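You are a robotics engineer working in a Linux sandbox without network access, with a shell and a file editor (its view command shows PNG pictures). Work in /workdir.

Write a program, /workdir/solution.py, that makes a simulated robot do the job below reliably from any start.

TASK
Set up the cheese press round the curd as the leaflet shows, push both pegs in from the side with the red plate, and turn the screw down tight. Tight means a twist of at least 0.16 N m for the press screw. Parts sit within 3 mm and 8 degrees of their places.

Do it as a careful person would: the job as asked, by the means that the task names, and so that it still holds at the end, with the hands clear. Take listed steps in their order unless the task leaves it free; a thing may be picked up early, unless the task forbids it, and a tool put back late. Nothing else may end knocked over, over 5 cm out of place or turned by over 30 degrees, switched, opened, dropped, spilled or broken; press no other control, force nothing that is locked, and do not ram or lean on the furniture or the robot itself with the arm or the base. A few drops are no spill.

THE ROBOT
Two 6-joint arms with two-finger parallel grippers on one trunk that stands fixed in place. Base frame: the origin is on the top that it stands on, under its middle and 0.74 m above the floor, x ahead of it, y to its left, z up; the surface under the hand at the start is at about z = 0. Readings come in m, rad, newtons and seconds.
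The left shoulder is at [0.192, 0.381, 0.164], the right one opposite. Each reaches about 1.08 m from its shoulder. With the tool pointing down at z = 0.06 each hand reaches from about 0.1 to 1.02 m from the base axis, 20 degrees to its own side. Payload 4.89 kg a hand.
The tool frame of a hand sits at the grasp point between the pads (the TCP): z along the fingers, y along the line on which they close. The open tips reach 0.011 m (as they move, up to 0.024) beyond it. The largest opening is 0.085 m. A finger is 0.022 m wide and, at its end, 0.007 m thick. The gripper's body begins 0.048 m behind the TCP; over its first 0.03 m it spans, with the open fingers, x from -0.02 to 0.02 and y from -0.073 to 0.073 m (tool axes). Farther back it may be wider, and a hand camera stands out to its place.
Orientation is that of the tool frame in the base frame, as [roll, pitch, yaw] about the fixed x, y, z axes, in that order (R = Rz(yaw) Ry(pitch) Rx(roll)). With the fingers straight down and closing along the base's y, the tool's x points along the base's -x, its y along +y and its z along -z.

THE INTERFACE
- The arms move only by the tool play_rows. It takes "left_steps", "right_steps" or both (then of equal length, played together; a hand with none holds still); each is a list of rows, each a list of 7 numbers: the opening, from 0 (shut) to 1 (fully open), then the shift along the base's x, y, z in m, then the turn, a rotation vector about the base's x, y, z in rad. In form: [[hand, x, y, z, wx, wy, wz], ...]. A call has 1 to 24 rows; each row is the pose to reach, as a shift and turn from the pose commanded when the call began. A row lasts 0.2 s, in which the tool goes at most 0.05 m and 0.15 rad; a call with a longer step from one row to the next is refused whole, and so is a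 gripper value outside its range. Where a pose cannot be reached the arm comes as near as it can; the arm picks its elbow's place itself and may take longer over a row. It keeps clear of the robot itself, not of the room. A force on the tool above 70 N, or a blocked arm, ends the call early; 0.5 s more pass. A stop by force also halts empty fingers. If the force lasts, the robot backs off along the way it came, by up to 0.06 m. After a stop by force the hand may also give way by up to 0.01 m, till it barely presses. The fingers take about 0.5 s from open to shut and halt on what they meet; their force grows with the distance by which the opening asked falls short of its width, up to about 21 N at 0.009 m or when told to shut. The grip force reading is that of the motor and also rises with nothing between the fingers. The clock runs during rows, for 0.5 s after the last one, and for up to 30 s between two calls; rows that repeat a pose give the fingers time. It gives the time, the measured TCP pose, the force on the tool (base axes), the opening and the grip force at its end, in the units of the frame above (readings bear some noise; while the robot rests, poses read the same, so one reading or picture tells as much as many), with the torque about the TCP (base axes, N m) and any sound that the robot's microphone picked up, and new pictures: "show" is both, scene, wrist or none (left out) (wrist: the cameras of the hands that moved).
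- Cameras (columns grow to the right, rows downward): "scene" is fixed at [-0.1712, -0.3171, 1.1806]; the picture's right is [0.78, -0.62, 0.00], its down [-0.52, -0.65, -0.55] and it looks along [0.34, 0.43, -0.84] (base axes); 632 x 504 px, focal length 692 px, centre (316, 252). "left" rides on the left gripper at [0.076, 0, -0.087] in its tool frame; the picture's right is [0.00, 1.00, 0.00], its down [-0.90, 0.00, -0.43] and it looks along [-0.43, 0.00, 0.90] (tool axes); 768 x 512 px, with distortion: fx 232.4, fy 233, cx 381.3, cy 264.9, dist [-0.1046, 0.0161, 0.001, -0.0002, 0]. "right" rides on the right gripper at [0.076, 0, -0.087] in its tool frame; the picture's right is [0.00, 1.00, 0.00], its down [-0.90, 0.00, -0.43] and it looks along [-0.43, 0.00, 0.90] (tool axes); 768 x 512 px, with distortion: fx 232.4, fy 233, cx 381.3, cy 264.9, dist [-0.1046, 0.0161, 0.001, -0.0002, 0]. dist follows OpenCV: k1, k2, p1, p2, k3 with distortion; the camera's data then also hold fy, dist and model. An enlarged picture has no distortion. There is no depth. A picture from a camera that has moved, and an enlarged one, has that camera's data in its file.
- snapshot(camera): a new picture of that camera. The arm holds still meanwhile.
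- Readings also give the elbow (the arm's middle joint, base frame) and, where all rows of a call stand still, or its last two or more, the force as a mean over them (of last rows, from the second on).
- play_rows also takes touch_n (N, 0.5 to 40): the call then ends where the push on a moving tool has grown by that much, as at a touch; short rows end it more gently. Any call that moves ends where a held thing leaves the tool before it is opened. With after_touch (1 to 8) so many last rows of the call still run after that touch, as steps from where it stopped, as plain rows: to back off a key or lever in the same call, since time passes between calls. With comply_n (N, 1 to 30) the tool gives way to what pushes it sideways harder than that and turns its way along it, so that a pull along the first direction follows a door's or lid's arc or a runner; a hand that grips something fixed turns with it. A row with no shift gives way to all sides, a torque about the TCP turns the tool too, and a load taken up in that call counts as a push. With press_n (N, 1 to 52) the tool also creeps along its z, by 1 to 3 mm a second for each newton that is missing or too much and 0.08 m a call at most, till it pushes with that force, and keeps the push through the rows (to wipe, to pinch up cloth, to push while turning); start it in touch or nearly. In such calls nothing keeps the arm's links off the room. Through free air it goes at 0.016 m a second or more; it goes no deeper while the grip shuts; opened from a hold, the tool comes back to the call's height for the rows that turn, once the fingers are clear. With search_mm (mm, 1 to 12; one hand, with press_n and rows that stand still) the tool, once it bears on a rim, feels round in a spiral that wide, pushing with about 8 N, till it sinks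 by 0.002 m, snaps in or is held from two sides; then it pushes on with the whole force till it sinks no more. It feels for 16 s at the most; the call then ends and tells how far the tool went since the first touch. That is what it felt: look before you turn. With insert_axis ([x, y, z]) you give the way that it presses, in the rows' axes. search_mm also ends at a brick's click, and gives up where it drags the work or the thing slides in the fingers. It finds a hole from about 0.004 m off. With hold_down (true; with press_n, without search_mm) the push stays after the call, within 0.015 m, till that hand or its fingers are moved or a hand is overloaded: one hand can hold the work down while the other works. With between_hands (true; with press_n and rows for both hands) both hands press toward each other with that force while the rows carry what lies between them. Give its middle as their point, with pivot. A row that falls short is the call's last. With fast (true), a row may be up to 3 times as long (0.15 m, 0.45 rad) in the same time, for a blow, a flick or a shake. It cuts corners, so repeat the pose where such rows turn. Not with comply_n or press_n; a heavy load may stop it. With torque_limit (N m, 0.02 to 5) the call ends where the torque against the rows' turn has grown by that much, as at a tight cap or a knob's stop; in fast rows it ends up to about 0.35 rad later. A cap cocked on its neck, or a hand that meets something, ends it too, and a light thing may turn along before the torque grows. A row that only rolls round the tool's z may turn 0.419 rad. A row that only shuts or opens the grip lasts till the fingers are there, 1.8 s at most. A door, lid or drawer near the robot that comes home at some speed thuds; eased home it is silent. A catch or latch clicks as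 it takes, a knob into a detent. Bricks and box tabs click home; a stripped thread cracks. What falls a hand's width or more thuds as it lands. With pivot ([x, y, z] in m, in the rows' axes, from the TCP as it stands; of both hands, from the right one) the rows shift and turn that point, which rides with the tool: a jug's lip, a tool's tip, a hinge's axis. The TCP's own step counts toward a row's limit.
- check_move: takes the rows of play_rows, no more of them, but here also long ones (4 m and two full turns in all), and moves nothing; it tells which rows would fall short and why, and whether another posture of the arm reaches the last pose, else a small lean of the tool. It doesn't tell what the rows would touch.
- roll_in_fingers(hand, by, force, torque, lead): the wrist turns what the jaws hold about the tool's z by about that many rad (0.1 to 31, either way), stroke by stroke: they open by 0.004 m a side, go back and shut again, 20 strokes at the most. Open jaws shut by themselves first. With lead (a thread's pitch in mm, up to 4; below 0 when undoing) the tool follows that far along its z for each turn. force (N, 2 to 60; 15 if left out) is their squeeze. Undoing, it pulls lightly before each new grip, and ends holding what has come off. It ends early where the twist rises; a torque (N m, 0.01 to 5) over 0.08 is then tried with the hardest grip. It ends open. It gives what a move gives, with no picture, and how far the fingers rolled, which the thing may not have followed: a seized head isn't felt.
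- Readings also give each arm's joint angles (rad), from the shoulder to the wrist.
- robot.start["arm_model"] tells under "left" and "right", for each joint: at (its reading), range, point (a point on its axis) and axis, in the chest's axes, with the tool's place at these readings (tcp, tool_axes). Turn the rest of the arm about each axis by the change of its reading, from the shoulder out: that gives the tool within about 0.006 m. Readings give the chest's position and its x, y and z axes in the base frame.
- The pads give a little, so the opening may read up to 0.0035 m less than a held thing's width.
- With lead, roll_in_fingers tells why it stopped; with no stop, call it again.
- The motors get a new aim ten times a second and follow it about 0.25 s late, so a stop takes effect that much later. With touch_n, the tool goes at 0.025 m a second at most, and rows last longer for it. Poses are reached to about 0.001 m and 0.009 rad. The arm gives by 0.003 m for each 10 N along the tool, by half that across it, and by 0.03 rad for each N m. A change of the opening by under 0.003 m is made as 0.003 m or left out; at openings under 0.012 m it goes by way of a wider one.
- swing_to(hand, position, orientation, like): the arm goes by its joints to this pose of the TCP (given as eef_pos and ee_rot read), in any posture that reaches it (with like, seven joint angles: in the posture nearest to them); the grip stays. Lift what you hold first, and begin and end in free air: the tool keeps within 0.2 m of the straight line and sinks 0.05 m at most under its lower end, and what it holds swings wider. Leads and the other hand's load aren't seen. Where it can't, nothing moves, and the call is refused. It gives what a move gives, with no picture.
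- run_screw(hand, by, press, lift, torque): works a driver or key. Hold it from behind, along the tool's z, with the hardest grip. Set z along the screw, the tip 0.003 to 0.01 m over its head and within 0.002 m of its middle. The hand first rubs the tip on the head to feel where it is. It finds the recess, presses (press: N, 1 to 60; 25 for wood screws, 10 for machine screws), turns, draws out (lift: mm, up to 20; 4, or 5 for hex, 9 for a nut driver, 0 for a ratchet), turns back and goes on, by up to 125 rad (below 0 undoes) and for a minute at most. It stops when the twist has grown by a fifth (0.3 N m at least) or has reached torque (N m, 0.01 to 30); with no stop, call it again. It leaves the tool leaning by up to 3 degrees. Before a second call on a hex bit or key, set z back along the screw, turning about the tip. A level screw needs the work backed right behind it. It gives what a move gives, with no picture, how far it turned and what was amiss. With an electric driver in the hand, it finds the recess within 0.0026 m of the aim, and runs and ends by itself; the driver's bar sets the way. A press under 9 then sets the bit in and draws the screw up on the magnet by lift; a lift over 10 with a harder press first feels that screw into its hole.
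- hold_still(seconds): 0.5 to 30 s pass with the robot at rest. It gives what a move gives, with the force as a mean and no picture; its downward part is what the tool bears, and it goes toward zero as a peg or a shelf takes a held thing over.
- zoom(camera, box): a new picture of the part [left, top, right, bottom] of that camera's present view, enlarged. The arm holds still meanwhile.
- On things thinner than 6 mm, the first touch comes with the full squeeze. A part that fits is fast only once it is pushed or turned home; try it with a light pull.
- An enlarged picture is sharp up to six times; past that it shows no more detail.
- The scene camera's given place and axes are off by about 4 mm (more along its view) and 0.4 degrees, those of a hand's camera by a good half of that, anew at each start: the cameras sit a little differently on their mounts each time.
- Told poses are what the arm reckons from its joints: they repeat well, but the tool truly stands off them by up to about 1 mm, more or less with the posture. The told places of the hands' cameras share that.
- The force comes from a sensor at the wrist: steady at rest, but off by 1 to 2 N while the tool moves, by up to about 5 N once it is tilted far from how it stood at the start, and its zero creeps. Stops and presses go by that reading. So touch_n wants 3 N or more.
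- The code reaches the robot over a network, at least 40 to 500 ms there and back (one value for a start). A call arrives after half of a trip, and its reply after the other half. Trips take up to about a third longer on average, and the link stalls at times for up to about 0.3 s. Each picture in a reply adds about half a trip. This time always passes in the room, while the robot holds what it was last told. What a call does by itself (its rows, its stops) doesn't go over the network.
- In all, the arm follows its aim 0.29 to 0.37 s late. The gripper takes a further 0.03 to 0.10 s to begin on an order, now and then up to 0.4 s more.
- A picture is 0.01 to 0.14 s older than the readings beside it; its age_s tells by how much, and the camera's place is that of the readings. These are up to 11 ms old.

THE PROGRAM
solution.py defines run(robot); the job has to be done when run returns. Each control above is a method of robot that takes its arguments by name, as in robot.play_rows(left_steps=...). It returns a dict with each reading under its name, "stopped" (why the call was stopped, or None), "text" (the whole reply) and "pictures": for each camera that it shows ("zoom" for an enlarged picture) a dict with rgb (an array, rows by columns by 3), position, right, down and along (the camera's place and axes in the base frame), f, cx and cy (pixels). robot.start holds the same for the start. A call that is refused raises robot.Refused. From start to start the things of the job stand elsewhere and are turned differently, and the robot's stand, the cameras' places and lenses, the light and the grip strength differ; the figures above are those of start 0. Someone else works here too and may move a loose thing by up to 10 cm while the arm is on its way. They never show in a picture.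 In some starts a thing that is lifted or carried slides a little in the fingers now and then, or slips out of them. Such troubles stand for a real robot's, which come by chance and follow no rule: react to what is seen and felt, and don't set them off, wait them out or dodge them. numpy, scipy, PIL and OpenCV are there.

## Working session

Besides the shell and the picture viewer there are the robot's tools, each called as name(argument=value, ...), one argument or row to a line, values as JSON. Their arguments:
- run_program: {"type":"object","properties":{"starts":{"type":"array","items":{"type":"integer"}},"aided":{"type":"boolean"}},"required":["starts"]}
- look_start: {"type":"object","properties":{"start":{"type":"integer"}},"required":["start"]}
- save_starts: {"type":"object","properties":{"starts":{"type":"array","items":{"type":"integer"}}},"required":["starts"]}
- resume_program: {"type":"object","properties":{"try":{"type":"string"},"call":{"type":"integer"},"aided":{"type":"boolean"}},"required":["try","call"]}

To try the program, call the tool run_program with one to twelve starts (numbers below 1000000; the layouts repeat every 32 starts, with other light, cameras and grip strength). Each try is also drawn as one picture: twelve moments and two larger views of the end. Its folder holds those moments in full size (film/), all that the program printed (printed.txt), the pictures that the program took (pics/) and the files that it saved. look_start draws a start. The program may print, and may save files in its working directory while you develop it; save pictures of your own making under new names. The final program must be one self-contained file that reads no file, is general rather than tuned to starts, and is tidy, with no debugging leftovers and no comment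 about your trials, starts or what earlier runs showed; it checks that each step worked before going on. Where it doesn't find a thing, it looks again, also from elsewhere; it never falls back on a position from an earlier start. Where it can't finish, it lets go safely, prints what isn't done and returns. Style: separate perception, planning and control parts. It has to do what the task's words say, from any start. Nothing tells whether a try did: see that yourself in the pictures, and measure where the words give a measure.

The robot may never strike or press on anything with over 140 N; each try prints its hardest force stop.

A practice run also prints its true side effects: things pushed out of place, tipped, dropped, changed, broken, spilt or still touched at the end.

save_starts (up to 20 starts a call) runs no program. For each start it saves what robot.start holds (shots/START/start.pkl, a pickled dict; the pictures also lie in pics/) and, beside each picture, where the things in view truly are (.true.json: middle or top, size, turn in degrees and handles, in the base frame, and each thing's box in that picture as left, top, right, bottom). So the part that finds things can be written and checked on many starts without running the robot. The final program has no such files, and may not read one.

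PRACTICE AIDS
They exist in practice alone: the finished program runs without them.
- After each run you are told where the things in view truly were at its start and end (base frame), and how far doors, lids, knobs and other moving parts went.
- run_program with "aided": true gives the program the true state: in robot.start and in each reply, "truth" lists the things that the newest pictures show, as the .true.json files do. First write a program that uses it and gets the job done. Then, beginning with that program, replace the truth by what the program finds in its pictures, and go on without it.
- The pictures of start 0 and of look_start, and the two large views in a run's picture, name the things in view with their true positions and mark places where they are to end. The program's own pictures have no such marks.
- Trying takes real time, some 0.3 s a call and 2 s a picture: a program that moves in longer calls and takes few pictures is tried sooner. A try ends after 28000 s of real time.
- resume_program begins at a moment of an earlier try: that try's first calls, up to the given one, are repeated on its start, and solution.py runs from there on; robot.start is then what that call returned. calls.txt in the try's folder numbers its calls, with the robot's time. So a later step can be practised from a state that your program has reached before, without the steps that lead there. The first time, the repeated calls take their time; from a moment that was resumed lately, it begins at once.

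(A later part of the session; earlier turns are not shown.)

run_program(
  starts=[367,368,369,370,371,372,373,374],
)

```text
start 367: the program ran to its end; ended at 2148 s after 838 calls; force stops 0; side effects: none; picture: runs/069_start367/film.png
truly, at the start (base frame, m): cheese press base middle [0.337, -0.077, 0.021], turned -92.0 degrees; press post middle [0.472, -0.043, 0.096], turned -122.0 degrees; locking peg middle [0.15, -0.553, 0.006], turned -151.0 degrees; press post middle [0.339, -0.367, 0.096], turned 177.0 degrees; locking peg middle [0.311, -0.26, 0.006], turned -50.0 degrees; whey dish middle [0.329, 0.136, 0.012], turned -91.0 degrees; drainer middle [0.328, 0.28, 0.009], turned -49.0 degrees; round curd middle [0.481, 0.275, 0.021], turned 120.0 degrees; mould hoop middle [0.472, 0.081, 0.026], turned -6.0 degrees; follower middle [0.14, -0.223, 0.017], turned -5.0 degrees; pressure block middle [0.12, -0.111, 0.013], turned 106.0 degrees; cross beam middle [0.23, -0.085, 0.015], turned -90.0 degrees; press screw middle [0.219, -0.316, 0.016], turned -5.0 degrees; yellow lollipop middle [0.355, -0.557, 0.037], turned -90.0 degrees; gingerbread man middle [0.46, -0.545, 0.045], turned -90.0 degrees; red lollipop middle [0.27, -0.533, 0.037], turned -90.0 degrees
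truly, at the end (base frame, m): cheese press base middle [0.337, -0.077, 0.021], turned -92.0 degrees; press post middle [0.341, 0.011, 0.107], turned -92.0 degrees; locking peg middle [0.338, 0.01, 0.182], turned -92.0 degrees; press post middle [0.334, -0.165, 0.107], turned -92.0 degrees; locking peg middle [0.331, -0.165, 0.182], turned -93.0 degrees; whey dish middle [0.337, -0.077, 0.048], turned -108.0 degrees; drainer middle [0.336, -0.077, 0.049], turned -79.0 degrees; round curd middle [0.336, -0.078, 0.063], turned 107.0 degrees; mould hoop middle [0.337, -0.077, 0.071], turned -9.0 degrees; follower middle [0.338, -0.078, 0.097], turned -11.0 degrees; pressure block middle [0.339, -0.078, 0.115], turned 87.0 degrees; cross beam middle [0.338, -0.077, 0.169], turned -92.0 degrees; press screw middle [0.338, -0.077, 0.173], turned 107.0 degrees; door gable middle [0.475, -0.675, 0.059], turned -90.0 degrees; side wall middle [0.375, -0.675, 0.038], turned -90.0 degrees; yellow lollipop middle [0.355, -0.557, 0.037], turned -90.0 degrees
truly, parts that move: hall door turns from 0 (shut) to 100 (open) degrees: 69 at the start, 69 to 69 on the way, 69 at the end
trouble: the dish does not seem to sit right
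trouble: the post slipped out of the left hand
trouble: the beam slipped out of the right hand
trouble: the peg does not seem to sit right
trouble: the right arm could not go all the way
trouble: the right arm could not go all the way
trouble: the screw would not go into its place
trouble: the screw slipped out of the left hand
the press is set up, pegged and tight

start 368: the program ran to its end; ended at 1314 s after 560 calls; force stops 0; side effects: none; picture: runs/069_start368/film.png
truly, at the start (base frame, m): cheese press base middle [0.338, 0.012, 0.021], turned -90.0 degrees; press post middle [0.448, -0.06, 0.096], turned -111.0 degrees; locking peg middle [0.39, -0.374, 0.006], turned -120.0 degrees; press post middle [0.287, -0.212, 0.017], turned 65.0 degrees; locking peg middle [0.236, -0.24, 0.006], turned -46.0 degrees; whey dish middle [0.268, 0.229, 0.012], turned -3.0 degrees; drainer middle [0.23, 0.365, 0.009], turned 167.0 degrees; round curd middle [0.555, 0.369, 0.018], turned -115.0 degrees; mould hoop middle [0.45, 0.201, 0.026], turned 102.0 degrees; follower middle [0.188, -0.157, 0.017], turned -12.0 degrees; pressure block middle [0.32, -0.133, 0.013], turned -97.0 degrees; cross beam middle [0.144, 0.013, 0.015], turned 60.0 degrees; press screw middle [0.381, -0.181, 0.016], turned 176.0 degrees; gingerbread man middle [0.46, -0.445, 0.045], turned -90.0 degrees; leaflet middle [0.621, 0.046, 0.133], turned -90.0 degrees; yellow lollipop middle [0.355, -0.457, 0.037], turned -90.0 degrees
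truly, at the end (base frame, m): cheese press base middle [0.337, 0.014, 0.021], turned -90.0 degrees; press post middle [0.337, -0.074, 0.107], turned -91.0 degrees; locking peg middle [0.333, 0.102, 0.182], turned -91.0 degrees; press post middle [0.338, 0.102, 0.107], turned -90.0 degrees; locking peg middle [0.332, -0.075, 0.182], turned -90.0 degrees; whey dish middle [0.338, 0.013, 0.048], turned -18.0 degrees; drainer middle [0.338, 0.013, 0.049], turned 107.0 degrees; round curd middle [0.337, 0.014, 0.063], turned -161.0 degrees; mould hoop middle [0.337, 0.014, 0.071], turned 103.0 degrees; follower middle [0.336, 0.014, 0.097], turned 17.0 degrees; pressure block middle [0.337, 0.014, 0.115], turned -83.0 degrees; cross beam middle [0.337, 0.014, 0.169], turned 90.0 degrees; press screw middle [0.337, 0.014, 0.173], turned -142.0 degrees; door gable middle [0.475, -0.575, 0.059], turned -90.0 degrees; side wall middle [0.375, -0.575, 0.038], turned -90.0 degrees; garden board middle [0.38, -0.815, 0.011], turned -90.0 degrees
trouble: the hoop is not where it was seen
the press is set up, pegged and tight

start 369: the program ran to its end; ended at 1227 s after 545 calls; force stops 0; side effects: none; picture: runs/069_start369/film.png
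truly, at the start (base frame, m): cheese press base middle [0.361, -0.078, 0.021], turned -89.0 degrees; press post middle [0.62, -0.437, 0.096], turned 47.0 degrees; locking peg middle [0.284, -0.318, 0.006], turned -94.0 degrees; press post middle [0.47, -0.187, 0.096], turned 28.0 degrees; locking peg middle [0.266, -0.362, 0.006], turned -68.0 degrees; whey dish middle [0.245, 0.133, 0.012], turned -95.0 degrees; drainer middle [0.276, 0.279, 0.009], turned 109.0 degrees; round curd middle [0.553, 0.234, 0.018], turned 142.0 degrees; mould hoop middle [0.452, 0.331, 0.026], turned -90.0 degrees; follower middle [0.137, -0.284, 0.017], turned -57.0 degrees; pressure block middle [0.615, -0.3, 0.013], turned 80.0 degrees; cross beam middle [0.223, -0.091, 0.015], turned -100.0 degrees; press screw middle [0.407, -0.279, 0.044], turned -40.0 degrees; leaflet middle [0.619, -0.045, 0.133], turned -90.0 degrees; post holder middle [0.445, -0.34, 0.017], turned -90.0 degrees; gingerbread man middle [0.46, -0.545, 0.045], turned -90.0 degrees
truly, at the end (base frame, m): cheese press base middle [0.361, -0.078, 0.021], turned -89.0 degrees; press post middle [0.359, 0.01, 0.107], turned 91.0 degrees; locking peg middle [0.359, -0.167, 0.182], turned -89.0 degrees; press post middle [0.363, -0.167, 0.107], turned 91.0 degrees; locking peg middle [0.356, 0.01, 0.182], turned -89.0 degrees; whey dish middle [0.361, -0.079, 0.048], turned -124.0 degrees; drainer middle [0.361, -0.079, 0.049], turned 65.0 degrees; round curd middle [0.361, -0.078, 0.063], turned 129.0 degrees; mould hoop middle [0.361, -0.078, 0.071], turned -118.0 degrees; follower middle [0.362, -0.077, 0.097], turned -55.0 degrees; pressure block middle [0.362, -0.078, 0.115], turned 111.0 degrees; cross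 beam middle [0.361, -0.078, 0.169], turned -89.0 degrees; press screw middle [0.361, -0.078, 0.173], turned -5.0 degrees; door gable middle [0.475, -0.675, 0.059], turned -90.0 degrees; side wall middle [0.375, -0.675, 0.038], turned -90.0 degrees; yellow lollipop middle [0.355, -0.557, 0.037], turned -90.0 degrees
truly, parts that move: hall door turns from 0 (shut) to 100 (open) degrees: 69 at the start, 69 to 69 on the way, 69 at the end
the press is set up, pegged and tight

start 370: the program ran to its end; ended at 1326 s after 568 calls; force stops 0; side effects: none; picture: runs/069_start370/film.png
truly, at the start (base frame, m): cheese press base middle [0.343, 0.121, 0.021], turned -92.0 degrees; press post middle [0.451, 0.229, 0.096], turned 53.0 degrees; locking peg middle [0.145, -0.235, 0.006], turned 32.0 degrees; press post middle [0.341, -0.043, 0.096], turned -154.0 degrees; locking peg middle [0.153, -0.335, 0.006], turned -88.0 degrees; whey dish middle [0.25, 0.318, 0.012], turned -93.0 degrees; drainer middle [0.277, 0.473, 0.009], turned -88.0 degrees; round curd middle [0.343, 0.603, 0.018], turned -58.0 degrees; mould hoop middle [0.37, 0.309, 0.026], turned -84.0 degrees; follower middle [0.132, 0.127, 0.017], turned 59.0 degrees; pressure block middle [0.312, -0.108, 0.013], turned -93.0 degrees; cross beam middle [0.224, 0.092, 0.015], turned -87.0 degrees; press screw middle [0.458, 0.025, 0.016], turned -179.0 degrees; leaflet middle [0.623, 0.169, 0.133], turned -89.0 degrees; curd saucer middle [0.41, 0.435, 0.004], turned -90.0 degrees; post holder middle [0.445, -0.14, 0.017], turned -90.0 degrees
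truly, at the end (base frame, m): cheese press base middle [0.343, 0.121, 0.021], turned -93.0 degrees; press post middle [0.347, 0.208, 0.107], turned 87.0 degrees; locking peg middle [0.335, 0.033, 0.182], turned -91.0 degrees; press post middle [0.339, 0.033, 0.107], turned -92.0 degrees; locking peg middle [0.344, 0.208, 0.182], turned -93.0 degrees; whey dish middle [0.343, 0.121, 0.048], turned -142.0 degrees; drainer middle [0.343, 0.121, 0.049], turned -166.0 degrees; round curd middle [0.343, 0.121, 0.063], turned -135.0 degrees; mould hoop middle [0.343, 0.121, 0.071], turned -116.0 degrees; follower middle [0.343, 0.121, 0.097], turned 86.0 degrees; pressure block middle [0.343, 0.121, 0.115], turned -81.0 degrees; cross beam middle [0.343, 0.12, 0.169], turned -93.0 degrees; press screw middle [0.343, 0.12, 0.173], turned 139.0 degrees; garden board middle [0.38, -0.715, 0.011], turned -90.0 degrees; leaflet middle [0.619, -0.715, 0.133], turned -90.0 degrees; sugar stick middle [0.224, -0.715, 0.015], turned 0.0 degrees
trouble: the left arm could not go all the way
trouble: the left arm could not go all the way
the press is set up, pegged and tight

start 371: the program ran to its end; ended at 1454 s after 640 calls; force stops 0; side effects: none; picture: runs/069_start371/film.png
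truly, at the start (base frame, m): cheese press base middle [0.347, 0.226, 0.021], turned -160.0 degrees; press post middle [0.595, -0.034, 0.096], turned -48.0 degrees; locking peg middle [0.522, 0.025, 0.006], turned 27.0 degrees; press post middle [0.586, -0.119, 0.096], turned 144.0 degrees; locking peg middle [0.124, -0.12, 0.006], turned 161.0 degrees; whey dish middle [0.247, 0.447, 0.012], turned -56.0 degrees; drainer middle [0.123, 0.623, 0.009], turned -98.0 degrees; round curd middle [0.395, 0.643, 0.018], turned 44.0 degrees; mould hoop middle [0.412, 0.426, 0.026], turned -26.0 degrees; follower middle [0.288, 0.053, 0.017], turned 43.0 degrees; pressure block middle [0.142, -0.017, 0.013], turned -118.0 degrees; cross beam middle [0.161, 0.18, 0.015], turned 91.0 degrees; press screw middle [0.353, -0.071, 0.016], turned 164.0 degrees; curd saucer middle [0.41, 0.535, 0.004], turned -90.0 degrees; post holder middle [0.445, -0.04, 0.017], turned -90.0 degrees; leaflet middle [0.614, 0.286, 0.133], turned -93.0 degrees
truly, at the end (base frame, m): cheese press base middle [0.347, 0.226, 0.021], turned -160.0 degrees; press post middle [0.431, 0.255, 0.107], turned 19.0 degrees; locking peg middle [0.263, 0.2, 0.182], turned -161.0 degrees; press post middle [0.264, 0.196, 0.107], turned -161.0 degrees; locking peg middle [0.429, 0.258, 0.182], turned 19.0 degrees; whey dish middle [0.347, 0.226, 0.048], turned -96.0 degrees; drainer middle [0.347, 0.227, 0.049], turned -107.0 degrees; round curd middle [0.346, 0.229, 0.063], turned -26.0 degrees; mould hoop middle [0.347, 0.227, 0.071], turned -62.0 degrees; follower middle [0.347, 0.226, 0.097], turned 80.0 degrees; pressure block middle [0.347, 0.226, 0.115], turned -125.0 degrees; cross beam middle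 [0.348, 0.226, 0.169], turned -161.0 degrees; press screw middle [0.348, 0.226, 0.173], turned -180.0 degrees; garden board middle [0.38, -0.615, 0.011], turned -90.0 degrees; leaflet middle [0.618, -0.615, 0.133], turned -90.0 degrees; curd saucer middle [0.41, 0.535, 0.004], turned -90.0 degrees
trouble: the peg does not seem to sit right
the press is set up, pegged and tight

start 372: the program ran to its end; ended at 1147 s after 526 calls; force stops 0; side effects: none; picture: runs/069_start372/film.png
truly, at the start (base frame, m): cheese press base middle [0.287, 0.052, 0.021], turned -91.0 degrees; press post middle [0.248, -0.216, 0.096], turned 111.0 degrees; locking peg middle [0.112, -0.274, 0.009], turned 112.0 degrees; press post middle [0.224, -0.154, 0.096], turned -30.0 degrees; locking peg middle [0.013, -0.174, 0.006], turned -172.0 degrees; whey dish middle [0.307, 0.264, 0.012], turned -88.0 degrees; drainer middle [0.222, 0.385, 0.009], turned -5.0 degrees; round curd middle [0.526, 0.381, 0.018], turned 151.0 degrees; mould hoop middle [0.101, 0.232, 0.026], turned -169.0 degrees; follower middle [0.084, 0.106, 0.017], turned -28.0 degrees; pressure block middle [0.404, -0.036, 0.013], turned -54.0 degrees; cross beam middle [0.18, 0.065, 0.015], turned -90.0 degrees; press screw middle [0.304, -0.313, 0.016], turned 168.0 degrees; leaflet middle [0.574, 0.094, 0.133], turned -91.0 degrees; post holder middle [0.395, -0.19, 0.017], turned -90.0 degrees; gingerbread man middle [0.41, -0.395, 0.045], turned -90.0 degrees
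truly, at the end (base frame, m): cheese press base middle [0.287, 0.052, 0.021], turned -91.0 degrees; press post middle [0.29, 0.14, 0.107], turned 89.0 degrees; locking peg middle [0.286, 0.14, 0.182], turned -92.0 degrees; press post middle [0.285, -0.036, 0.107], turned -92.0 degrees; locking peg middle [0.281, -0.036, 0.182], turned -92.0 degrees; whey dish middle [0.287, 0.051, 0.048], turned -120.0 degrees; drainer middle [0.287, 0.051, 0.049], turned -67.0 degrees; round curd middle [0.287, 0.053, 0.063], turned 105.0 degrees; mould hoop middle [0.287, 0.052, 0.071], turned -170.0 degrees; follower middle [0.287, 0.053, 0.097], turned -14.0 degrees; pressure block middle [0.287, 0.053, 0.115], turned -40.0 degrees; cross beam middle [0.287, 0.052, 0.169], turned -92.0 degrees; press screw middle [0.287, 0.052, 0.173], turned 151.0 degrees; leaflet middle [0.569, -0.765, 0.133], turned -90.0 degrees; garden board middle [0.33, -0.765, 0.011], turned -90.0 degrees; door gable middle [0.425, -0.525, 0.059], turned -90.0 degrees
the press is set up, pegged and tight

start 373: the program ran to its end; ended at 1246 s after 523 calls; force stops 0; side effects: none; picture: runs/069_start373/film.png
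truly, at the start (base frame, m): cheese press base middle [0.322, -0.084, 0.021], turned -92.0 degrees; press post middle [0.168, -0.191, 0.096], turned 148.0 degrees; locking peg middle [0.349, -0.358, 0.006], turned -3.0 degrees; press post middle [0.573, -0.416, 0.096], turned -82.0 degrees; locking peg middle [0.26, -0.284, 0.006], turned -170.0 degrees; whey dish middle [0.275, 0.132, 0.012], turned 165.0 degrees; drainer middle [0.123, 0.227, 0.009], turned 22.0 degrees; round curd middle [0.323, 0.293, 0.018], turned -70.0 degrees; mould hoop middle [0.403, 0.102, 0.026], turned 5.0 degrees; follower middle [0.332, -0.278, 0.017], turned -12.0 degrees; pressure block middle [0.201, -0.516, 0.013], turned -68.0 degrees; cross beam middle [0.159, -0.018, 0.015], turned 91.0 degrees; press screw middle [0.468, -0.188, 0.016], turned -1.0 degrees; gingerbread man middle [0.46, -0.545, 0.045], turned -90.0 degrees; yellow lollipop middle [0.355, -0.557, 0.037], turned -90.0 degrees; door gable middle [0.475, -0.675, 0.059], turned -90.0 degrees
truly, at the end (base frame, m): cheese press base middle [0.322, -0.084, 0.021], turned -92.0 degrees; press post middle [0.318, -0.172, 0.107], turned -93.0 degrees; locking peg middle [0.314, -0.172, 0.182], turned -92.0 degrees; press post middle [0.326, 0.004, 0.107], turned -93.0 degrees; locking peg middle [0.323, 0.004, 0.182], turned -93.0 degrees; whey dish middle [0.321, -0.084, 0.048], turned 162.0 degrees; drainer middle [0.322, -0.084, 0.049], turned -67.0 degrees; round curd middle [0.322, -0.085, 0.063], turned -117.0 degrees; mould hoop middle [0.322, -0.085, 0.071], turned -12.0 degrees; follower middle [0.322, -0.085, 0.097], turned 15.0 degrees; pressure block middle [0.323, -0.084, 0.115], turned 35.0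 degrees; cross beam middle [0.322, -0.084, 0.169], turned 87.0 degrees; press screw middle [0.322, -0.084, 0.173], turned 86.0 degrees; door gable middle [0.475, -0.675, 0.059], turned -90.0 degrees; side wall middle [0.375, -0.675, 0.038], turned -90.0 degrees; yellow lollipop middle [0.355, -0.557, 0.037], turned -90.0 degrees
truly, parts that move: hall door turns from 0 (shut) to 100 (open) degrees: 69 at the start, 69 to 69 on the way, 69 at the end
the press is set up, pegged and tight

start 374: the program ran to its end; ended at 1361 s after 553 calls; force stops 0; side effects: none; picture: runs/069_start374/film.png
truly, at the start (base frame, m): cheese press base middle [0.377, 0.023, 0.021], turned -3.0 degrees; press post middle [0.32, -0.135, 0.096], turned -57.0 degrees; locking peg middle [0.192, -0.233, 0.006], turned -102.0 degrees; press post middle [0.096, -0.088, 0.014], turned 102.0 degrees; locking peg middle [0.274, -0.27, 0.006], turned -79.0 degrees; whey dish middle [0.264, 0.194, 0.012], turned -79.0 degrees; drainer middle [0.216, 0.382, 0.009], turned -177.0 degrees; round curd middle [0.46, 0.292, 0.021], turned 122.0 degrees; mould hoop middle [0.318, 0.359, 0.026], turned 92.0 degrees; follower middle [0.553, -0.288, 0.017], turned 171.0 degrees; pressure block middle [0.364, -0.347, 0.013], turned -31.0 degrees; cross beam middle [0.182, -0.028, 0.015], turned 97.0 degrees; press screw middle [0.419, -0.128, 0.016], turned 38.0 degrees; leaflet middle [0.616, 0.069, 0.133], turned -90.0 degrees; post holder middle [0.445, -0.29, 0.017], turned -90.0 degrees; curd saucer middle [0.417, 0.232, 0.004], turned -92.0 degrees
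truly, at the end (base frame, m): cheese press base middle [0.377, 0.023, 0.021], turned -3.0 degrees; press post middle [0.29, 0.028, 0.107], turned -3.0 degrees; locking peg middle [0.465, 0.014, 0.182], turned -3.0 degrees; press post middle [0.465, 0.018, 0.107], turned -3.0 degrees; locking peg middle [0.289, 0.025, 0.182], turned -3.0 degrees; whey dish middle [0.378, 0.022, 0.048], turned -80.0 degrees; drainer middle [0.378, 0.022, 0.049], turned 134.0 degrees; round curd middle [0.378, 0.022, 0.063], turned 89.0 degrees; mould hoop middle [0.377, 0.022, 0.071], turned 47.0 degrees; follower middle [0.378, 0.022, 0.097], turned -147.0 degrees; pressure block middle [0.378, 0.023, 0.115], turned 25.0 degrees; cross beam middle [0.378, 0.023, 0.169], turned 177.0 degrees; press screw middle [0.378, 0.023, 0.173], turned 123.0 degrees; door gable middle [0.475, -0.625, 0.059], turned -90.0 degrees; side wall middle [0.375, -0.625, 0.038], turned -90.0 degrees; wall rack middle [0.425, -0.625, 0.009], turned -90.0 degrees
the press is set up, pegged and tight
```

View /workdir/runs/069_start371/film.png

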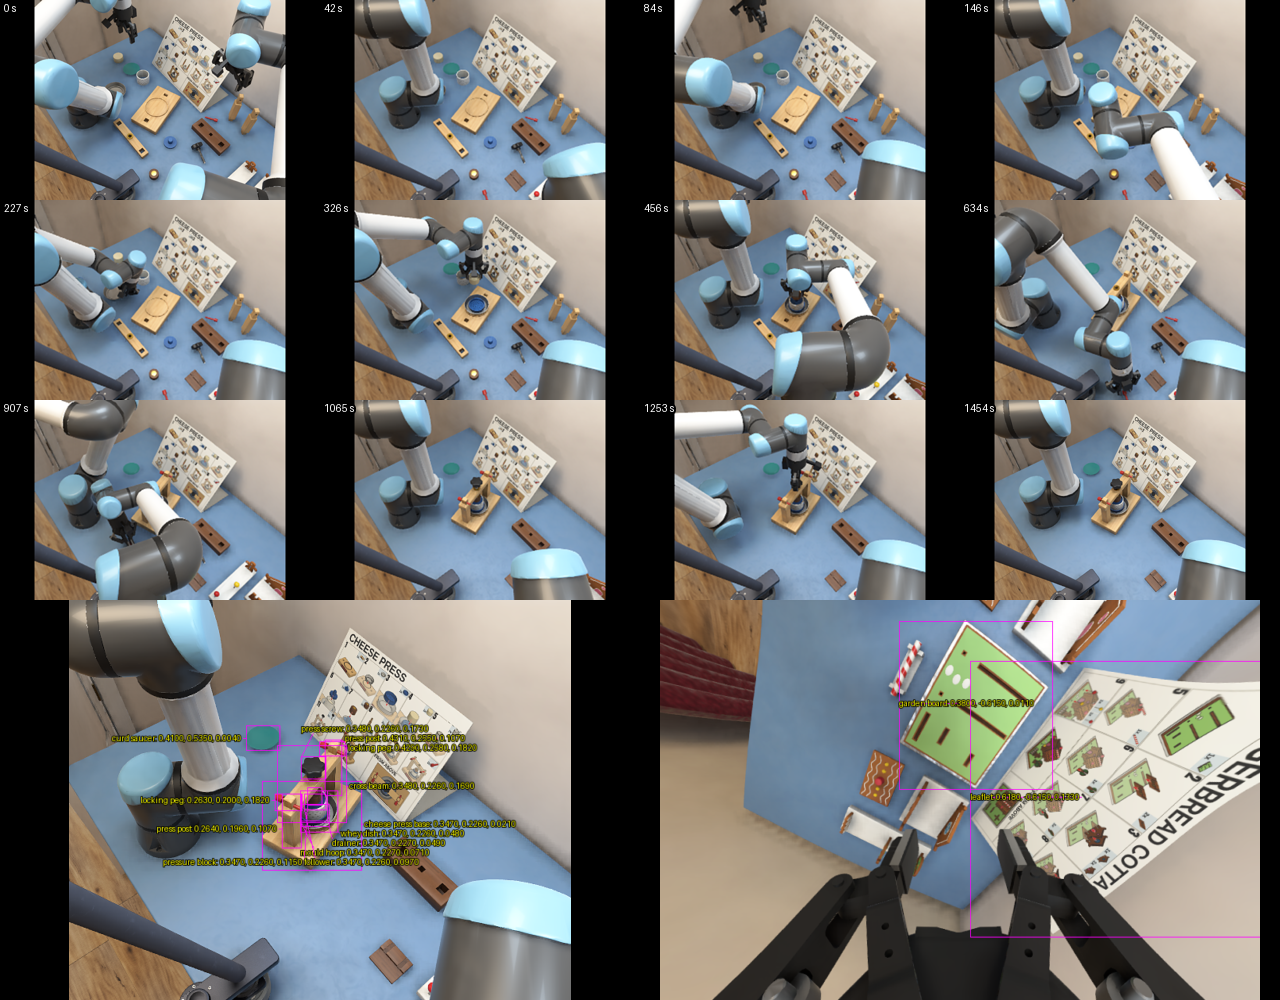

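View /workdir/runs/069_start367/film.png

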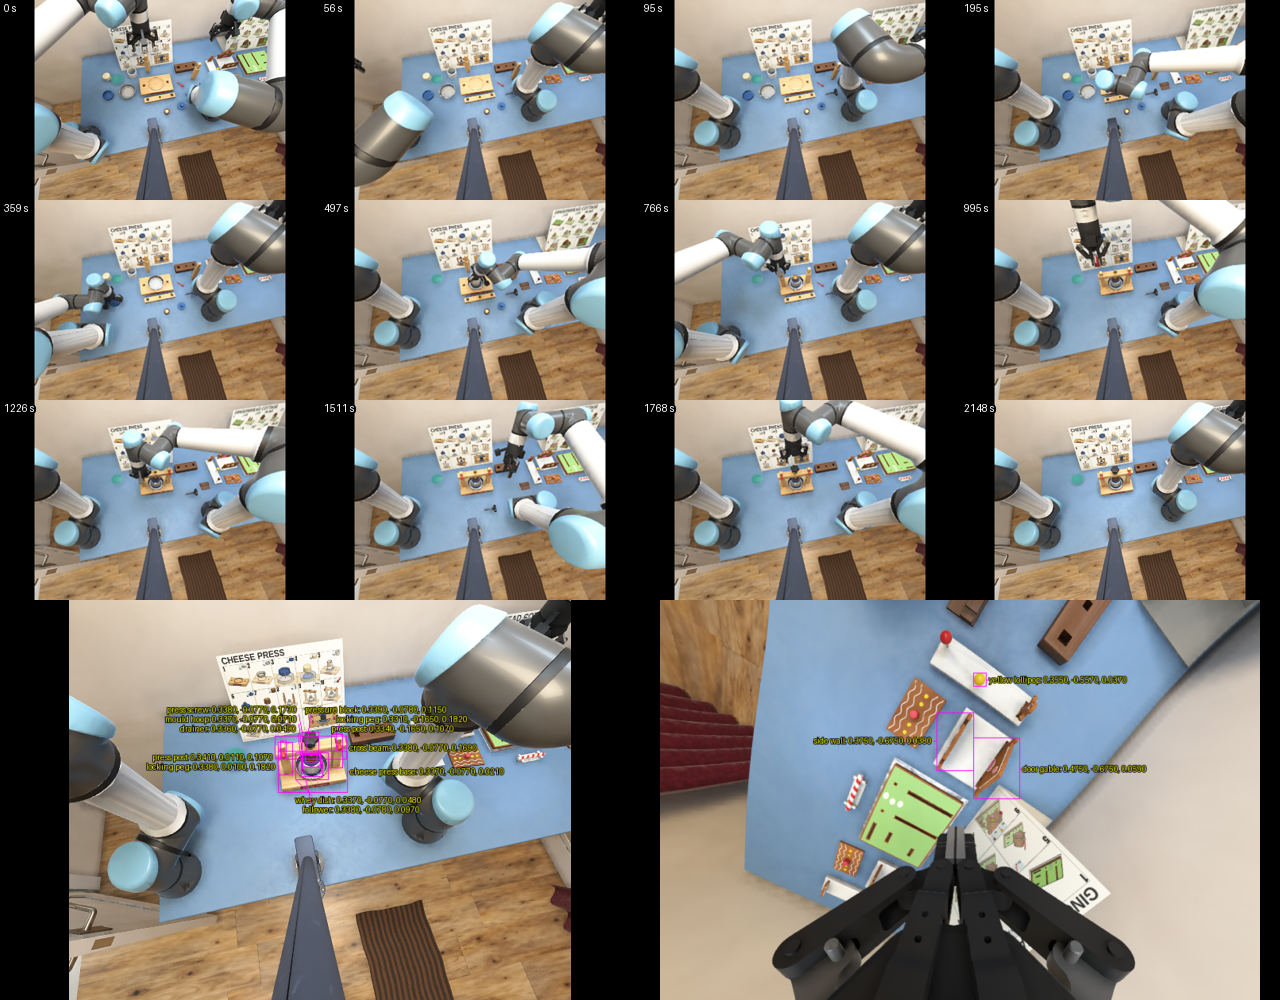

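```bash
cd /workdir && cat src/24_parts.py | head -150
```

```text
# ======================================================================================
# The kit: each part's shape in millimetres, with z up as it stands in the finished press
# ======================================================================================


def profile(colour, *vertices, **options):
    return Lathe([tuple(MM * v for v in vertex) for vertex in vertices], colour, **options)


def plank(half_x, half_y, low, high, colour="wood", x=0.0, y=0.0, radius=0.0, bevel=None, place=None):
    return Block(MM * np.array([x - half_x, y - half_y, low]), MM * np.array([x + half_x, y + half_y, high]),
                 colour, MM * radius, bevel and tuple(MM * v for v in bevel), place)


def tipped(degrees, axis=X):
    return turn(axis, np.radians(degrees))


BASE_TOP, POST_SPAN = 0.036, 0.088
POST_FOOT, POST_SHOULDER, POST_HOLE = 0.024, 0.143, 0.171
BEAM_SIDE, PEG_SHAFT, PEG_LENGTH = 0.018, 0.0452, 0.0612
SCREW_KNOB, SCREW_PITCH = 0.08, 1.75 * MM
CURD_WIDTH = 0.056

# The drainer's floor mirrors the lamps, so it is given no colour.
BODIES = {
    "base": Body([plank(118, 68, 0, 36, radius=3), plank(40, 0.4, 6, 30, "red", y=-68),
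                  profile("wood", (52, 36), (56.8, 36), (56, 40.8), (53.4, 40.8), (52, 38))],
                 [plank(9, 10.1, 11, 36, x=x) for x in (-88, 88)]),
    "dish": Body([profile("steel", (0, 0), (50, 0), (58, 24), (55.8, 24), (48.6, 3.8), (42, 3.8), (41.2, 7.9),
                          (39.8, 7.9), (38.8, 3.8), (0, 3.8))]),
    "drainer": Body([profile("blue", (34.1, 0), (38, 0), (38, 18), (35.3, 18), (34.1, 16), (34.1, 5)),
                     profile(None, (0, 0), (36, 0), (36, 5), (0, 5))]),
    "curd": Body([profile("cream", (0, 0), (28, 0, 3.9), (28, 36, 3.9), (0, 36))]),
    "hoop": Body([profile("white", (29.8, 0), (33.4, 0), (33.4, 51.8, 0.8), (29.8, 51.8))]),
    "follower": Body([profile("blue", (0, 0), (29.4, 0), (29.4, 10), (11, 10), (11, 30.5), (9.6, 33), (0, 33))]),
    "block": Body([profile("brown", (0, 11.7), (11.5, 11.7), (12, 0), (20, 0), (19.7, 24, 2.5), (0, 24)),
                   profile("brass", (0, 24), (11, 24), (11, 25.6), (0, 25.6))]),
    "post": Body([plank(14, 15, 24, 143, radius=2), plank(8.7, 9.8, 0, 24), plank(9, 10, 143, 191, bevel=(1.9, 2.4))],
                 [profile(None, (0, -10), (4.1, -10), (4.1, 10), (0, 10), place=shift(POST_HOLE * Z) @ tipped(90))]),
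    "beam": Body([plank(112, 18, 0, 23.5, radius=2),
                  profile("brass", (6.4, 23.5), (14, 23.5), (14, 28.2), (7.8, 28.2), (6.4, 26.2))],
                 [plank(9.3, 10.3, 0, 23.5, x=x) for x in (-88, 88)]
                 + [profile(None, (0, -1), (6.3, -1), (6.3, 30), (0, 30))]),
    "peg": Body([profile("red", (0, 0), (2.35, 0), (3.82, 4.5), (3.82, 45.2), (7.82, 45.2), (7.82, 58.4, 1), (6.6, 61.2),
                         (0, 61.2))], spacing=1.5 * MM),
    "screw": Body([profile("steel", (0, 0), (4.85, 0), (4.85, 2.4), (5.6, 3.3), (5.6, 60.5), (0, 60.5), roughness=1.8),
                   profile("black", (0, 60.5), (9.7, 60.5), (9.7, 68.5), (20, 71.9), (0, 71.9)),
                   Star(25.55 * MM, 71.9 * MM, 88.1 * MM, 4 * MM, 6, 2.15 * MM, "black")], spacing=2 * MM),
    "leaflet": Body([plank(210, 152, -1, 0, "paper", y=152, place=shift(-0.0965 * Y) @ tipped(60.6)),
                     plank(210, 73, 0, 80, None, y=23), plank(210, 42, 80, 160, None, y=38),
                     plank(210, 12, 160, 230, None, y=47)], spacing=10 * MM),
    "holder": Body([plank(88, 32, 0, 34, "brown", radius=2)], spacing=5 * MM),
    "rest": Body([plank(34, 30, 0, 5, "brown"), plank(34, 14, 5, 14, "brown", y=10)]),
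    "saucer": Body([profile("green", (0, 0), (44, 0), (45.5, 8), (0, 8))]),
}

KIT = ("base", "dish", "drainer", "curd", "hoop", "follower", "block", "post", "post", "beam", "peg", "peg", "screw")
BYSTANDERS = ("leaflet", "leaflet", "holder", "rest", "saucer")

# How many equal turns about z leave a thing the same; the others are round.
FOLDS = {"base": 1, "post": 2, "beam": 2, "leaflet": 1, "holder": 2, "rest": 1}
REVERSIBLE = ("curd", "hoop")

# The ways in which a thing can rest besides upright.
TOPPLED = {"curd": [tipped(90)], "hoop": [tipped(90)], "block": [tipped(90), tipped(180)],
           "follower": [tipped(132), tipped(180)], "post": [tipped(90), tipped(90, Y)], "beam": [tipped(90)],
           "peg": [tipped(83.7), tipped(180)], "screw": [tipped(75.3), tipped(180)]}


@lru_cache(None)
def skin_of(kind):
    """Points on a thing's outside, with their normals and colours."""
    body = BODIES[kind]
    return body.skin(np.clip(body.radius / 14, 2 * MM, 20 * MM))


def lowest_point(kind, T):
    body = BODIES[kind]
    ridges = body.ridges
    return (apply(T, ridges.point)[:, 2] - ridges.radius).min()


def set_down(kind, R, floor=0.0):
    """The pose of a thing so turned, with its middle over the origin and its lowest point on a floor."""
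    T = R @ shift(-BODIES[kind].middle)
    return shift((floor - lowest_point(kind, T)) * Z) @ T


@lru_cache(None)
def rests_of(kind):
    """The poses in which a thing rests on the bare table."""
    return [set_down(kind, R) for R in [np.eye(4)] + TOPPLED.get(kind, [])]


@lru_cache(None)
def perches_of(kind):
    """Poses, roughly, in which a thing that has fallen may lie on other things or lean against them."""
    if kind not in KIT[1:]:
        return []
    turns = [np.eye(4)] + TOPPLED.get(kind, [])
    slopes = [tipped(slope, Y if kind == "beam" else X) @ R for slope in (-50, -32, -15, 15, 32, 50) for R in turns[:3]]
    return ([set_down(kind, R, floor) for floor in (0.018, 0.038, 0.06, 0.085) for R in turns]
            + [set_down(kind, R, floor) for floor in (0.0, 0.036) for R in slopes])


def levelled(kind, T):
    """The pose nearest to T, about the same middle, in which a thing would rest on a level surface."""
    up = T[2, :3]
    if kind in FOLDS:
        ups = np.vstack([np.eye(3), -np.eye(3)])
    else:
        heights = {sign * rest[2, 2] for rest in rests_of(kind) for sign in ((1, -1) if kind in REVERSIBLE else (1,))}
        ups = np.array([np.append(np.sqrt(1 - min(z * z, 1)) * unit(up[:2] + 1e-9), z) for z in heights])
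    return T @ turn_about(BODIES[kind].middle, swing(ups[np.argmax(ups @ up)], up))


def leans(kind, T):
    """Whether a thing stands otherwise than it would on a level surface."""
    return not close_to(T, levelled(kind, T), np.inf, 0.05)


def symmetries(kind):
    """The turns that leave a thing the same."""
    count = FOLDS.get(kind, 24)
    turns = [turn(Z, 2 * np.pi * k / count) for k in range(count)]
    if kind in REVERSIBLE:
        turns += [T @ turn_about(BODIES[kind].middle, np.pi * X) for T in turns]
    return np.array(turns)


def corners_of(body, T):
    return apply(T, list(itertools.product(*zip(body.low, body.high))))
```

```bash
cd /workdir && cat src/80_skills.py
```

```text
# ======================================================================================
# Control: handling the parts
# ======================================================================================

CURD_GAP, KNOB_GAP = 0.051, 0.066

# Twists of the press screw in N m: where it begins to bear, and what it is tightened to.
SNUG, TIGHT = 0.08, 0.26


def carrying_speed(arm):
    return 0.4 if arm.load.thing.kind == "curd" else 0.7


def observe(arm, thing):
    """Looks at a loose thing from where the hand is, and for it if it isn't where it was."""
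    scene, views = arm.rig.scene, [arm.look(thing.corners, 0.012)]
    if scene.refit(thing, views, least=SURE) < SURE and not scene.relocate(thing, views + [arm.look()]):
        where, thing.T = thing.middle, None
        raise Trouble(f"the {thing.kind} is not where it was seen", where)


def close_in(arm, thing, tool):
    """Brings the open fingers round a thing, looking at it on the way; tells whether it lay as planned."""
    hold = inverse(grasp_frame(thing)) @ tool
    arm.move_to(tool @ shift(0, 0, -STANDOFF))
    observe(arm, thing)
    if not close_to(grasp_frame(thing) @ hold, tool, 4 * MM, 0.07):
        return False
    arm.go(grasp_frame(thing) @ hold @ shift(0, 0, -0.035), 0.4)
    observe(arm, thing)
    if not close_to(grasp_frame(thing) @ hold, tool, 5 * MM, 0.09):
        arm.withdraw()
        return False
    tool = grasp_frame(thing) @ hold
    arm.go(tool @ shift(0, 0, -0.028), 0.3)
    touched = arm.go(tool, 0.08, touch_n=5)
    if distance(arm.tool, tool) > 2.5 * MM:
        raise (Trouble(f"the fingers met something beside the {thing.kind}", thing.middle) if touched
               else OutOfReach(f"the {arm.name} arm stopped short of the {thing.kind}"))
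    return True


def approach(arm, thing, grasp, tool):
    """Closes in on a thing, from another side if it turns out to lie otherwise."""
    arm.grip(grasp.gap)
    for _ in range(3):
        with arm.heading_for(tool):
            if close_in(arm, thing, tool):
                return
        cost, tool = best_pick(arm, thing, grasp)
        if not np.isfinite(cost):
            break
    raise Trouble(f"the {thing.kind} has to be taken another way")


def take(arm, thing, grasp, tool):
    """Picks a thing up and measures how it sits in the hand."""
    approach(arm, thing, grasp, tool)
    held, where = inverse(arm.tool) @ thing.T, thing.middle
    arm.grip(CURD_GAP if thing.kind == "curd" else 0.0)
    if thing.kind != "curd" and not -(8 if thing.kind == "screw" else 4) * MM < arm.gap - grasp.width < 3 * MM:
        arm.grip(grasp.gap)
        raise Trouble(f"the fingers did not shut on the {thing.kind} as they should", where)
    if thing.kind == "post" and abs(arm.gap - grasp.width) > 1.1 * MM:
        held = held @ tipped(90, Z)
    arm.load, arm.first_hold, arm.first_gap = Load(thing, held), held, arm.gap
    thing.T, thing.held = None, True
    start = arm.aim
    if arm.go(shift(0.014 * Z) @ start, 0.1, touch_n=12):
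        arm.go(start, 0.1, touch_n=12)
        let_go(arm)
        raise Trouble(f"the {thing.kind} is caught on something", where)
    arm.go(shift(LIFT * Z) @ start, 0.4)
    measure_load(arm, [arm.look_at_load()])


def measure_load(arm, views):
    """Updates how the load sits in the hand, from views taken where the hand is now."""
    thing, sighting = arm.load.thing, arm.sight_load(views)
    if arm.load_astray or not sighting:
        raise arm.lost() if arm.is_empty() else Trouble(f"the {thing.kind} has shifted in the hand")
    arm.load = Load(thing, inverse(arm.tool) @ sighting.T)


def sight_place(arm, place):
    """Measures the load and the press afresh; gives the place as it then turns out."""
    scene, thing = arm.rig.scene, arm.load.thing
    skin = skin_of(thing.kind)[0][::7]
    points = apply(arm.tool @ arm.load.T, skin)
    leading = points[points @ place.way > (points @ place.way).max() - 0.03]
    views = [arm.look(np.vstack([leading, leading + (place.T[:3, 3] - (arm.tool @ arm.load.T)[:3, 3]) / 2]), 0.012),
             arm.look(np.vstack([points, scene.base.corners]))]
    if thing.kind == "screw":
        views.append(arm.look_at_load())
    measure_load(arm, views)
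    carried = arm.tool @ arm.load.T
    if place.side is not None:
        load = [(thing.body, carried)]
        if not scene.press_stands(views, load) and not scene.relocate_press(views + [arm.look()], load):
            raise Trouble("the base is not where it was seen", scene.base.middle)
        for support in supports_of(scene, thing.kind, place.side):
            scene.refit(support, views, 0.0015, 0.5, load)
        place = place_of(scene, thing.kind, place.side)
    return turned_like(place, thing.kind, carried)


def tool_for(arm, place, back):
    """The tool's pose that holds the load `back` short of its place."""
    return shift(-back * place.way) @ place.T @ inverse(arm.load.T)


def hover(arm, place):
    """Carries the load to just before its place; gives that place as last seen."""
    for _ in range(4):
        cost, place = best_place(arm, arm.load, arm.gap, place)
        if not np.isfinite(cost):
            break
        with arm.heading_for(tool_for(arm, place, 0)):
            arm.move_to(tool_for(arm, place, place.entry + HOVER), carrying_speed(arm))
        place = sight_place(arm, place)
        if close_to(tool_for(arm, place, place.entry + HOVER), arm.aim, 8 * MM, 0.08):
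            return place
    raise Trouble(f"the {arm.load.thing.kind} can't be brought to its place as it is held")


def push_in(arm, place, aside):
    """Moves the load into its place, harder if it sticks; gives how far short of home it ends."""
    kind = arm.load.thing.kind
    arm.go(shift(aside) @ tool_for(arm, place, place.entry - 2 * MM), 0.2)
    if kind == "curd":
        arm.go(tool_for(arm, place, 0.7 * MM), 0.08)
    further = MM if kind == "peg" else 7 * MM
    for force in FITS[kind].pushes if place.side is not None else FITS[kind].pushes[:1]:
        arm.go(shift(aside) @ tool_for(arm, place, -further), 0.05, touch_n=force)
        if misfit(kind, arm.tool @ arm.load.T, place)[0] < 1.5 * MM:
            break
    return misfit(kind, arm.tool @ arm.load.T, place)[0]


def insert(arm, place, attempt):
    """From just before its place, moves the load home; where it won't go, backs out again. Tells whether it may be let go.

    A part that binds well inside its seat would drag that along if pulled out, but settles once the fingers open."""
    kind, clear = arm.load.thing.kind, arm.aim
    inside = 0.01 if place.side is None else FITS[kind].inside * MM
    arm.go(tool_for(arm, place, place.entry), 0.3)
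    place = sight_place(arm, place)
    if close_to(tool_for(arm, place, place.entry), arm.aim, 4 * MM, 0.05):
        aside = place.T[:3, :3] @ apply(turn(Z, 2.1 * attempt), 0.7 * MM * X) * (attempt > 1)
        if push_in(arm, place, aside) < inside:
            return True
    arm.go(shift(((clear - arm.aim)[:3, 3] @ place.way) * place.way) @ arm.aim, 0.1)
    return False


def centre_mould(arm):
    """Slides the hoop, which is in its seat and still held, onto the base's axis; drainer and curd go along."""
    scene, before = arm.rig.scene, (arm.tool @ arm.load.T)[:3, 3]
    aside = (scene.base.T[:3, 3] - before) * [1, 1, 0]
    if np.linalg.norm(aside) > 0.7 * MM:
        arm.go(shift(aside + 0.8 * MM * Z) @ arm.aim, 0.03, touch_n=4)
        for part in scene.of_kind("drainer", "curd"):
            part.T = shift(((arm.tool @ arm.load.T)[:3, 3] - before) * [1, 1, 0]) @ part.T


def let_go(arm):
    """Opens the fingers and draws the hand back."""
    thing, held = arm.load
    thing.T, thing.held, arm.load = arm.tool @ held, False, None
    arm.grip(released_gap(thing.kind, CURD_WIDTH if thing.kind == "curd" else arm.gap))
    arm.go(arm.aim @ shift(0, 0, -0.025), 0.15)
    arm.go(arm.aim @ shift(0, 0, 0.025 - STANDOFF), 0.4)


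def deliver(arm, place):
    """Takes the load to its place, lets go, and checks by eye how it sits."""
    thing = arm.load.thing
    for attempt in range(5):
        place = hover(arm, place)
        with arm.heading_for(tool_for(arm, place, 0)):
            if insert(arm, place, attempt):
                break
    else:
        raise Trouble(f"the {thing.kind} would not go into its place", place.T[:3, 3])
    if thing.kind == "hoop" and place.side is not None:
        centre_mould(arm)
    let_go(arm)
    if place.side is None:
        sunk = levelled(thing.kind, thing.T)
        thing.T = shift(-lowest_point(thing.kind, sunk) * Z) @ sunk
        observe(arm, thing)
    else:
        check_fit(arm, thing, place)


def check_fit(arm, thing, place):
    """Books a part that has just been let go as fitted, if it is seen to sit in its place."""
    scene, views = arm.rig.scene, [arm.look(thing.corners)]
    if misfit(thing.kind, thing.T, place)[0] > FITS[thing.kind].slack * MM:
        thing.T = best_of(settle(thing.kind, T, views, scene.scenery([thing]), 0.003, 1.5) for T in (thing.T, place.T)).T
    if scene.refit(thing, views, 0.003, 1.5) < DOUBTFUL or not seat(scene, thing):
        raise Trouble(f"the {thing.kind} does not seem to sit right", thing.middle)


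def set_aside(arm):
    """Puts the load down on a free spot of the table, or else on what lies under it; gives where it then is.

    The load may not sit in the hand as believed, so it is carried slowly and lowered by touch from well above."""
    thing = arm.load.thing
    with suppress(Trouble):
        for spot in table_places(arm.rig.scene, thing, arm.tool[:3, 3]):
            cost, place = best_place(arm, arm.load, arm.gap, spot)
            if np.isfinite(cost) and arm.travel(tool_for(arm, place, HOVER + 1.2 * thing.body.radius), 0.35):
                break
    if not arm.load:
        return arm.tool[:3, 3]
    height = lowest_point(thing.kind, arm.tool @ arm.load.T)
    with suppress(OutOfReach):
        arm.go(shift((0.7 * MM - height if thing.kind == "curd" else -0.02 - height) * Z) @ arm.aim, 0.08, touch_n=4)
    let_go(arm)
    return thing.middle


def shove_clear(shove):
    """Pushes a lying thing out into the open with the shut finger tips."""
    arm, tool, parking, thing, _, way = shove
    arm.other.park(parking)
    arm.grip(0.0)
    with arm.heading_for(tool):
        if close_in(arm, thing, tool):
            start = arm.aim
            arm.go(shift(way) @ start, 0.1, touch_n=4 if thing.kind == "curd" else 5)
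            thing.T = shift((arm.aim - start)[:3, 3]) @ thing.T
            arm.follow([[shift(-4 * MM * unit(way)) @ arm.aim], [arm.aim @ shift(0, 0, -STANDOFF)]], 0.3)


def peg_gap(scene, peg):
    return misfit("peg", peg.T, place_of(scene, "peg", peg.side))[0]


def push_home(rig, peg):
    """Pushes a peg's head up to the beam with the shut fingers."""
    scene = rig.scene
    way = place_of(scene, "peg", peg.side).way
    chosen = best_hand(rig, lambda arm: best_push(arm, peg, way))
    if not chosen:
        raise Trouble("no hand can get behind the peg")
    arm, tool, parking = chosen
    arm.other.park(parking)
    arm.grip(0.0)
    behind = shift(-(peg_gap(scene, peg) + 6 * MM) * way) @ tool
    with arm.heading_for(tool):
        arm.move_to(behind @ shift(0, 0, -0.05))
        arm.go(behind, 0.2)
        arm.go(shift(1.5 * MM * way) @ tool, 0.03, touch_n=4)
    arm.go(behind, 0.2)
    arm.go(behind @ shift(0, 0, -STANDOFF), 0.4)
    peg.T = shift(peg_gap(scene, peg) * way) @ peg.T
    go_to_viewpoint(arm, apply(peg.T, PEG_SHAFT * Z), 0.19, 0.0, 0.0)
    check_peg(arm, peg)


def check_peg(arm, peg):
    scene = arm.rig.scene
    views = [arm.look(peg.corners, 0.025)]
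    for thing in supports_of(scene, "peg", peg.side):
        scene.refit(thing, views, 0.002, 0.3)
    if scene.refit(peg, views, 0.003, 0.5) < DOUBTFUL:
        raise Trouble("a peg is not where it was put", peg.middle)


def screw_gap(scene):
    """How far the screw's tip stands over the pressure block."""
    block = scene.fitted("block")
    return scene.fitted("screw").T[2, 3] - apply(block.T, block.body.high[2] * Z)[2]


def check_screw(arm, screw):
    scene, beam = arm.rig.scene, arm.rig.scene.fitted("beam")
    views = [arm.look(screw.corners), arm.look(beam.corners)]
    if min(scene.refit(beam, views, 0.002, 0.5), scene.refit(screw, views, 0.002, 3)) < DOUBTFUL:
        raise Trouble("the screw is not where it was put", screw.middle)


def wind(arm, screw):
    """Grips the knob and turns it through a stroke; tells whether it came tight.

    The arm overruns a stop by torque, so near the end the knob is turned in small steps, with the twist read after each."""
    def screwed(angle):
        return shift(-angle * SCREW_PITCH / (2 * np.pi) * Z) @ start @ turn(Z, angle)

    start, first_roll, zero = arm.aim, arm.joints[5], arm.reading("moment")[2]
    arm.grip(0.0)
    angle, twist, small_steps = 0.0, 0.0, 4
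    for _ in range(120):
        if twist > TIGHT or angle > STROKE - 0.02 or not 0.042 < arm.gap < 0.054:
            break
        if small_steps > 0 or twist > SNUG:
            angles, small_steps = [angle + 0.03] * 3, small_steps - 1
            stopped = arm.play([screwed(a) for a in angles])
        else:
            angles = np.minimum(np.arange(angle, STROKE, 0.1)[:24] + 0.1, STROKE)
            stopped = arm.play([screwed(a) for a in angles], torque_limit=SNUG)
        angle, twist = angles[-1], arm.reading("moment")[2] - zero
        if stopped:
            angle, small_steps = abs(arm.joints[5] - first_roll), 12
    arm.grip(KNOB_GAP)
    screw.T = screwed(angle) @ inverse(start) @ screw.T
    if twist > TIGHT:
        return True
    if angle < STROKE - 0.02:
        raise Trouble("the fingers could not turn the screw's knob", screw.middle)
    arm.follow([[screwed(angle) @ turn(Z, -back) for back in np.linspace(0, angle, 4)]])
    return False


def tighten(rig):
    """Turns the screw down till it resists with the twist TIGHT."""
    scene, screw = rig.scene, rig.scene.fitted("screw")
    chosen = best_hand(rig, lambda arm: best_knob_grip(arm, screw, KNOB_GAP))
    if not chosen:
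        raise Trouble("no hand can get at the screw")
    arm, tool, parking = chosen
    arm.other.park(parking)
    arm.grip(KNOB_GAP)
    arm.move_to(shift(STANDOFF * Z) @ tool)
    check_screw(arm, screw)
    tool = knob_pose(screw, tool)
    arm.go(shift(0.03 * Z) @ tool, 0.3)
    if arm.go(tool, 0.08, touch_n=5):
        raise Trouble("the fingers met the screw's knob", screw.middle)
    strokes = int((max(screw_gap(scene), 0) + 4 * MM) / (SCREW_PITCH * STROKE / (2 * np.pi))) + 1
    tight = any(wind(arm, screw) for _ in range(strokes))
    arm.go(shift(STANDOFF * Z) @ arm.aim, 0.3)
    check_screw(arm, screw)
    if not tight:
        raise Trouble("the screw did not come tight", screw.middle)
    if screw_gap(scene) > 6 * MM:
        raise Trouble("the screw is stuck above the block", screw.middle)
```

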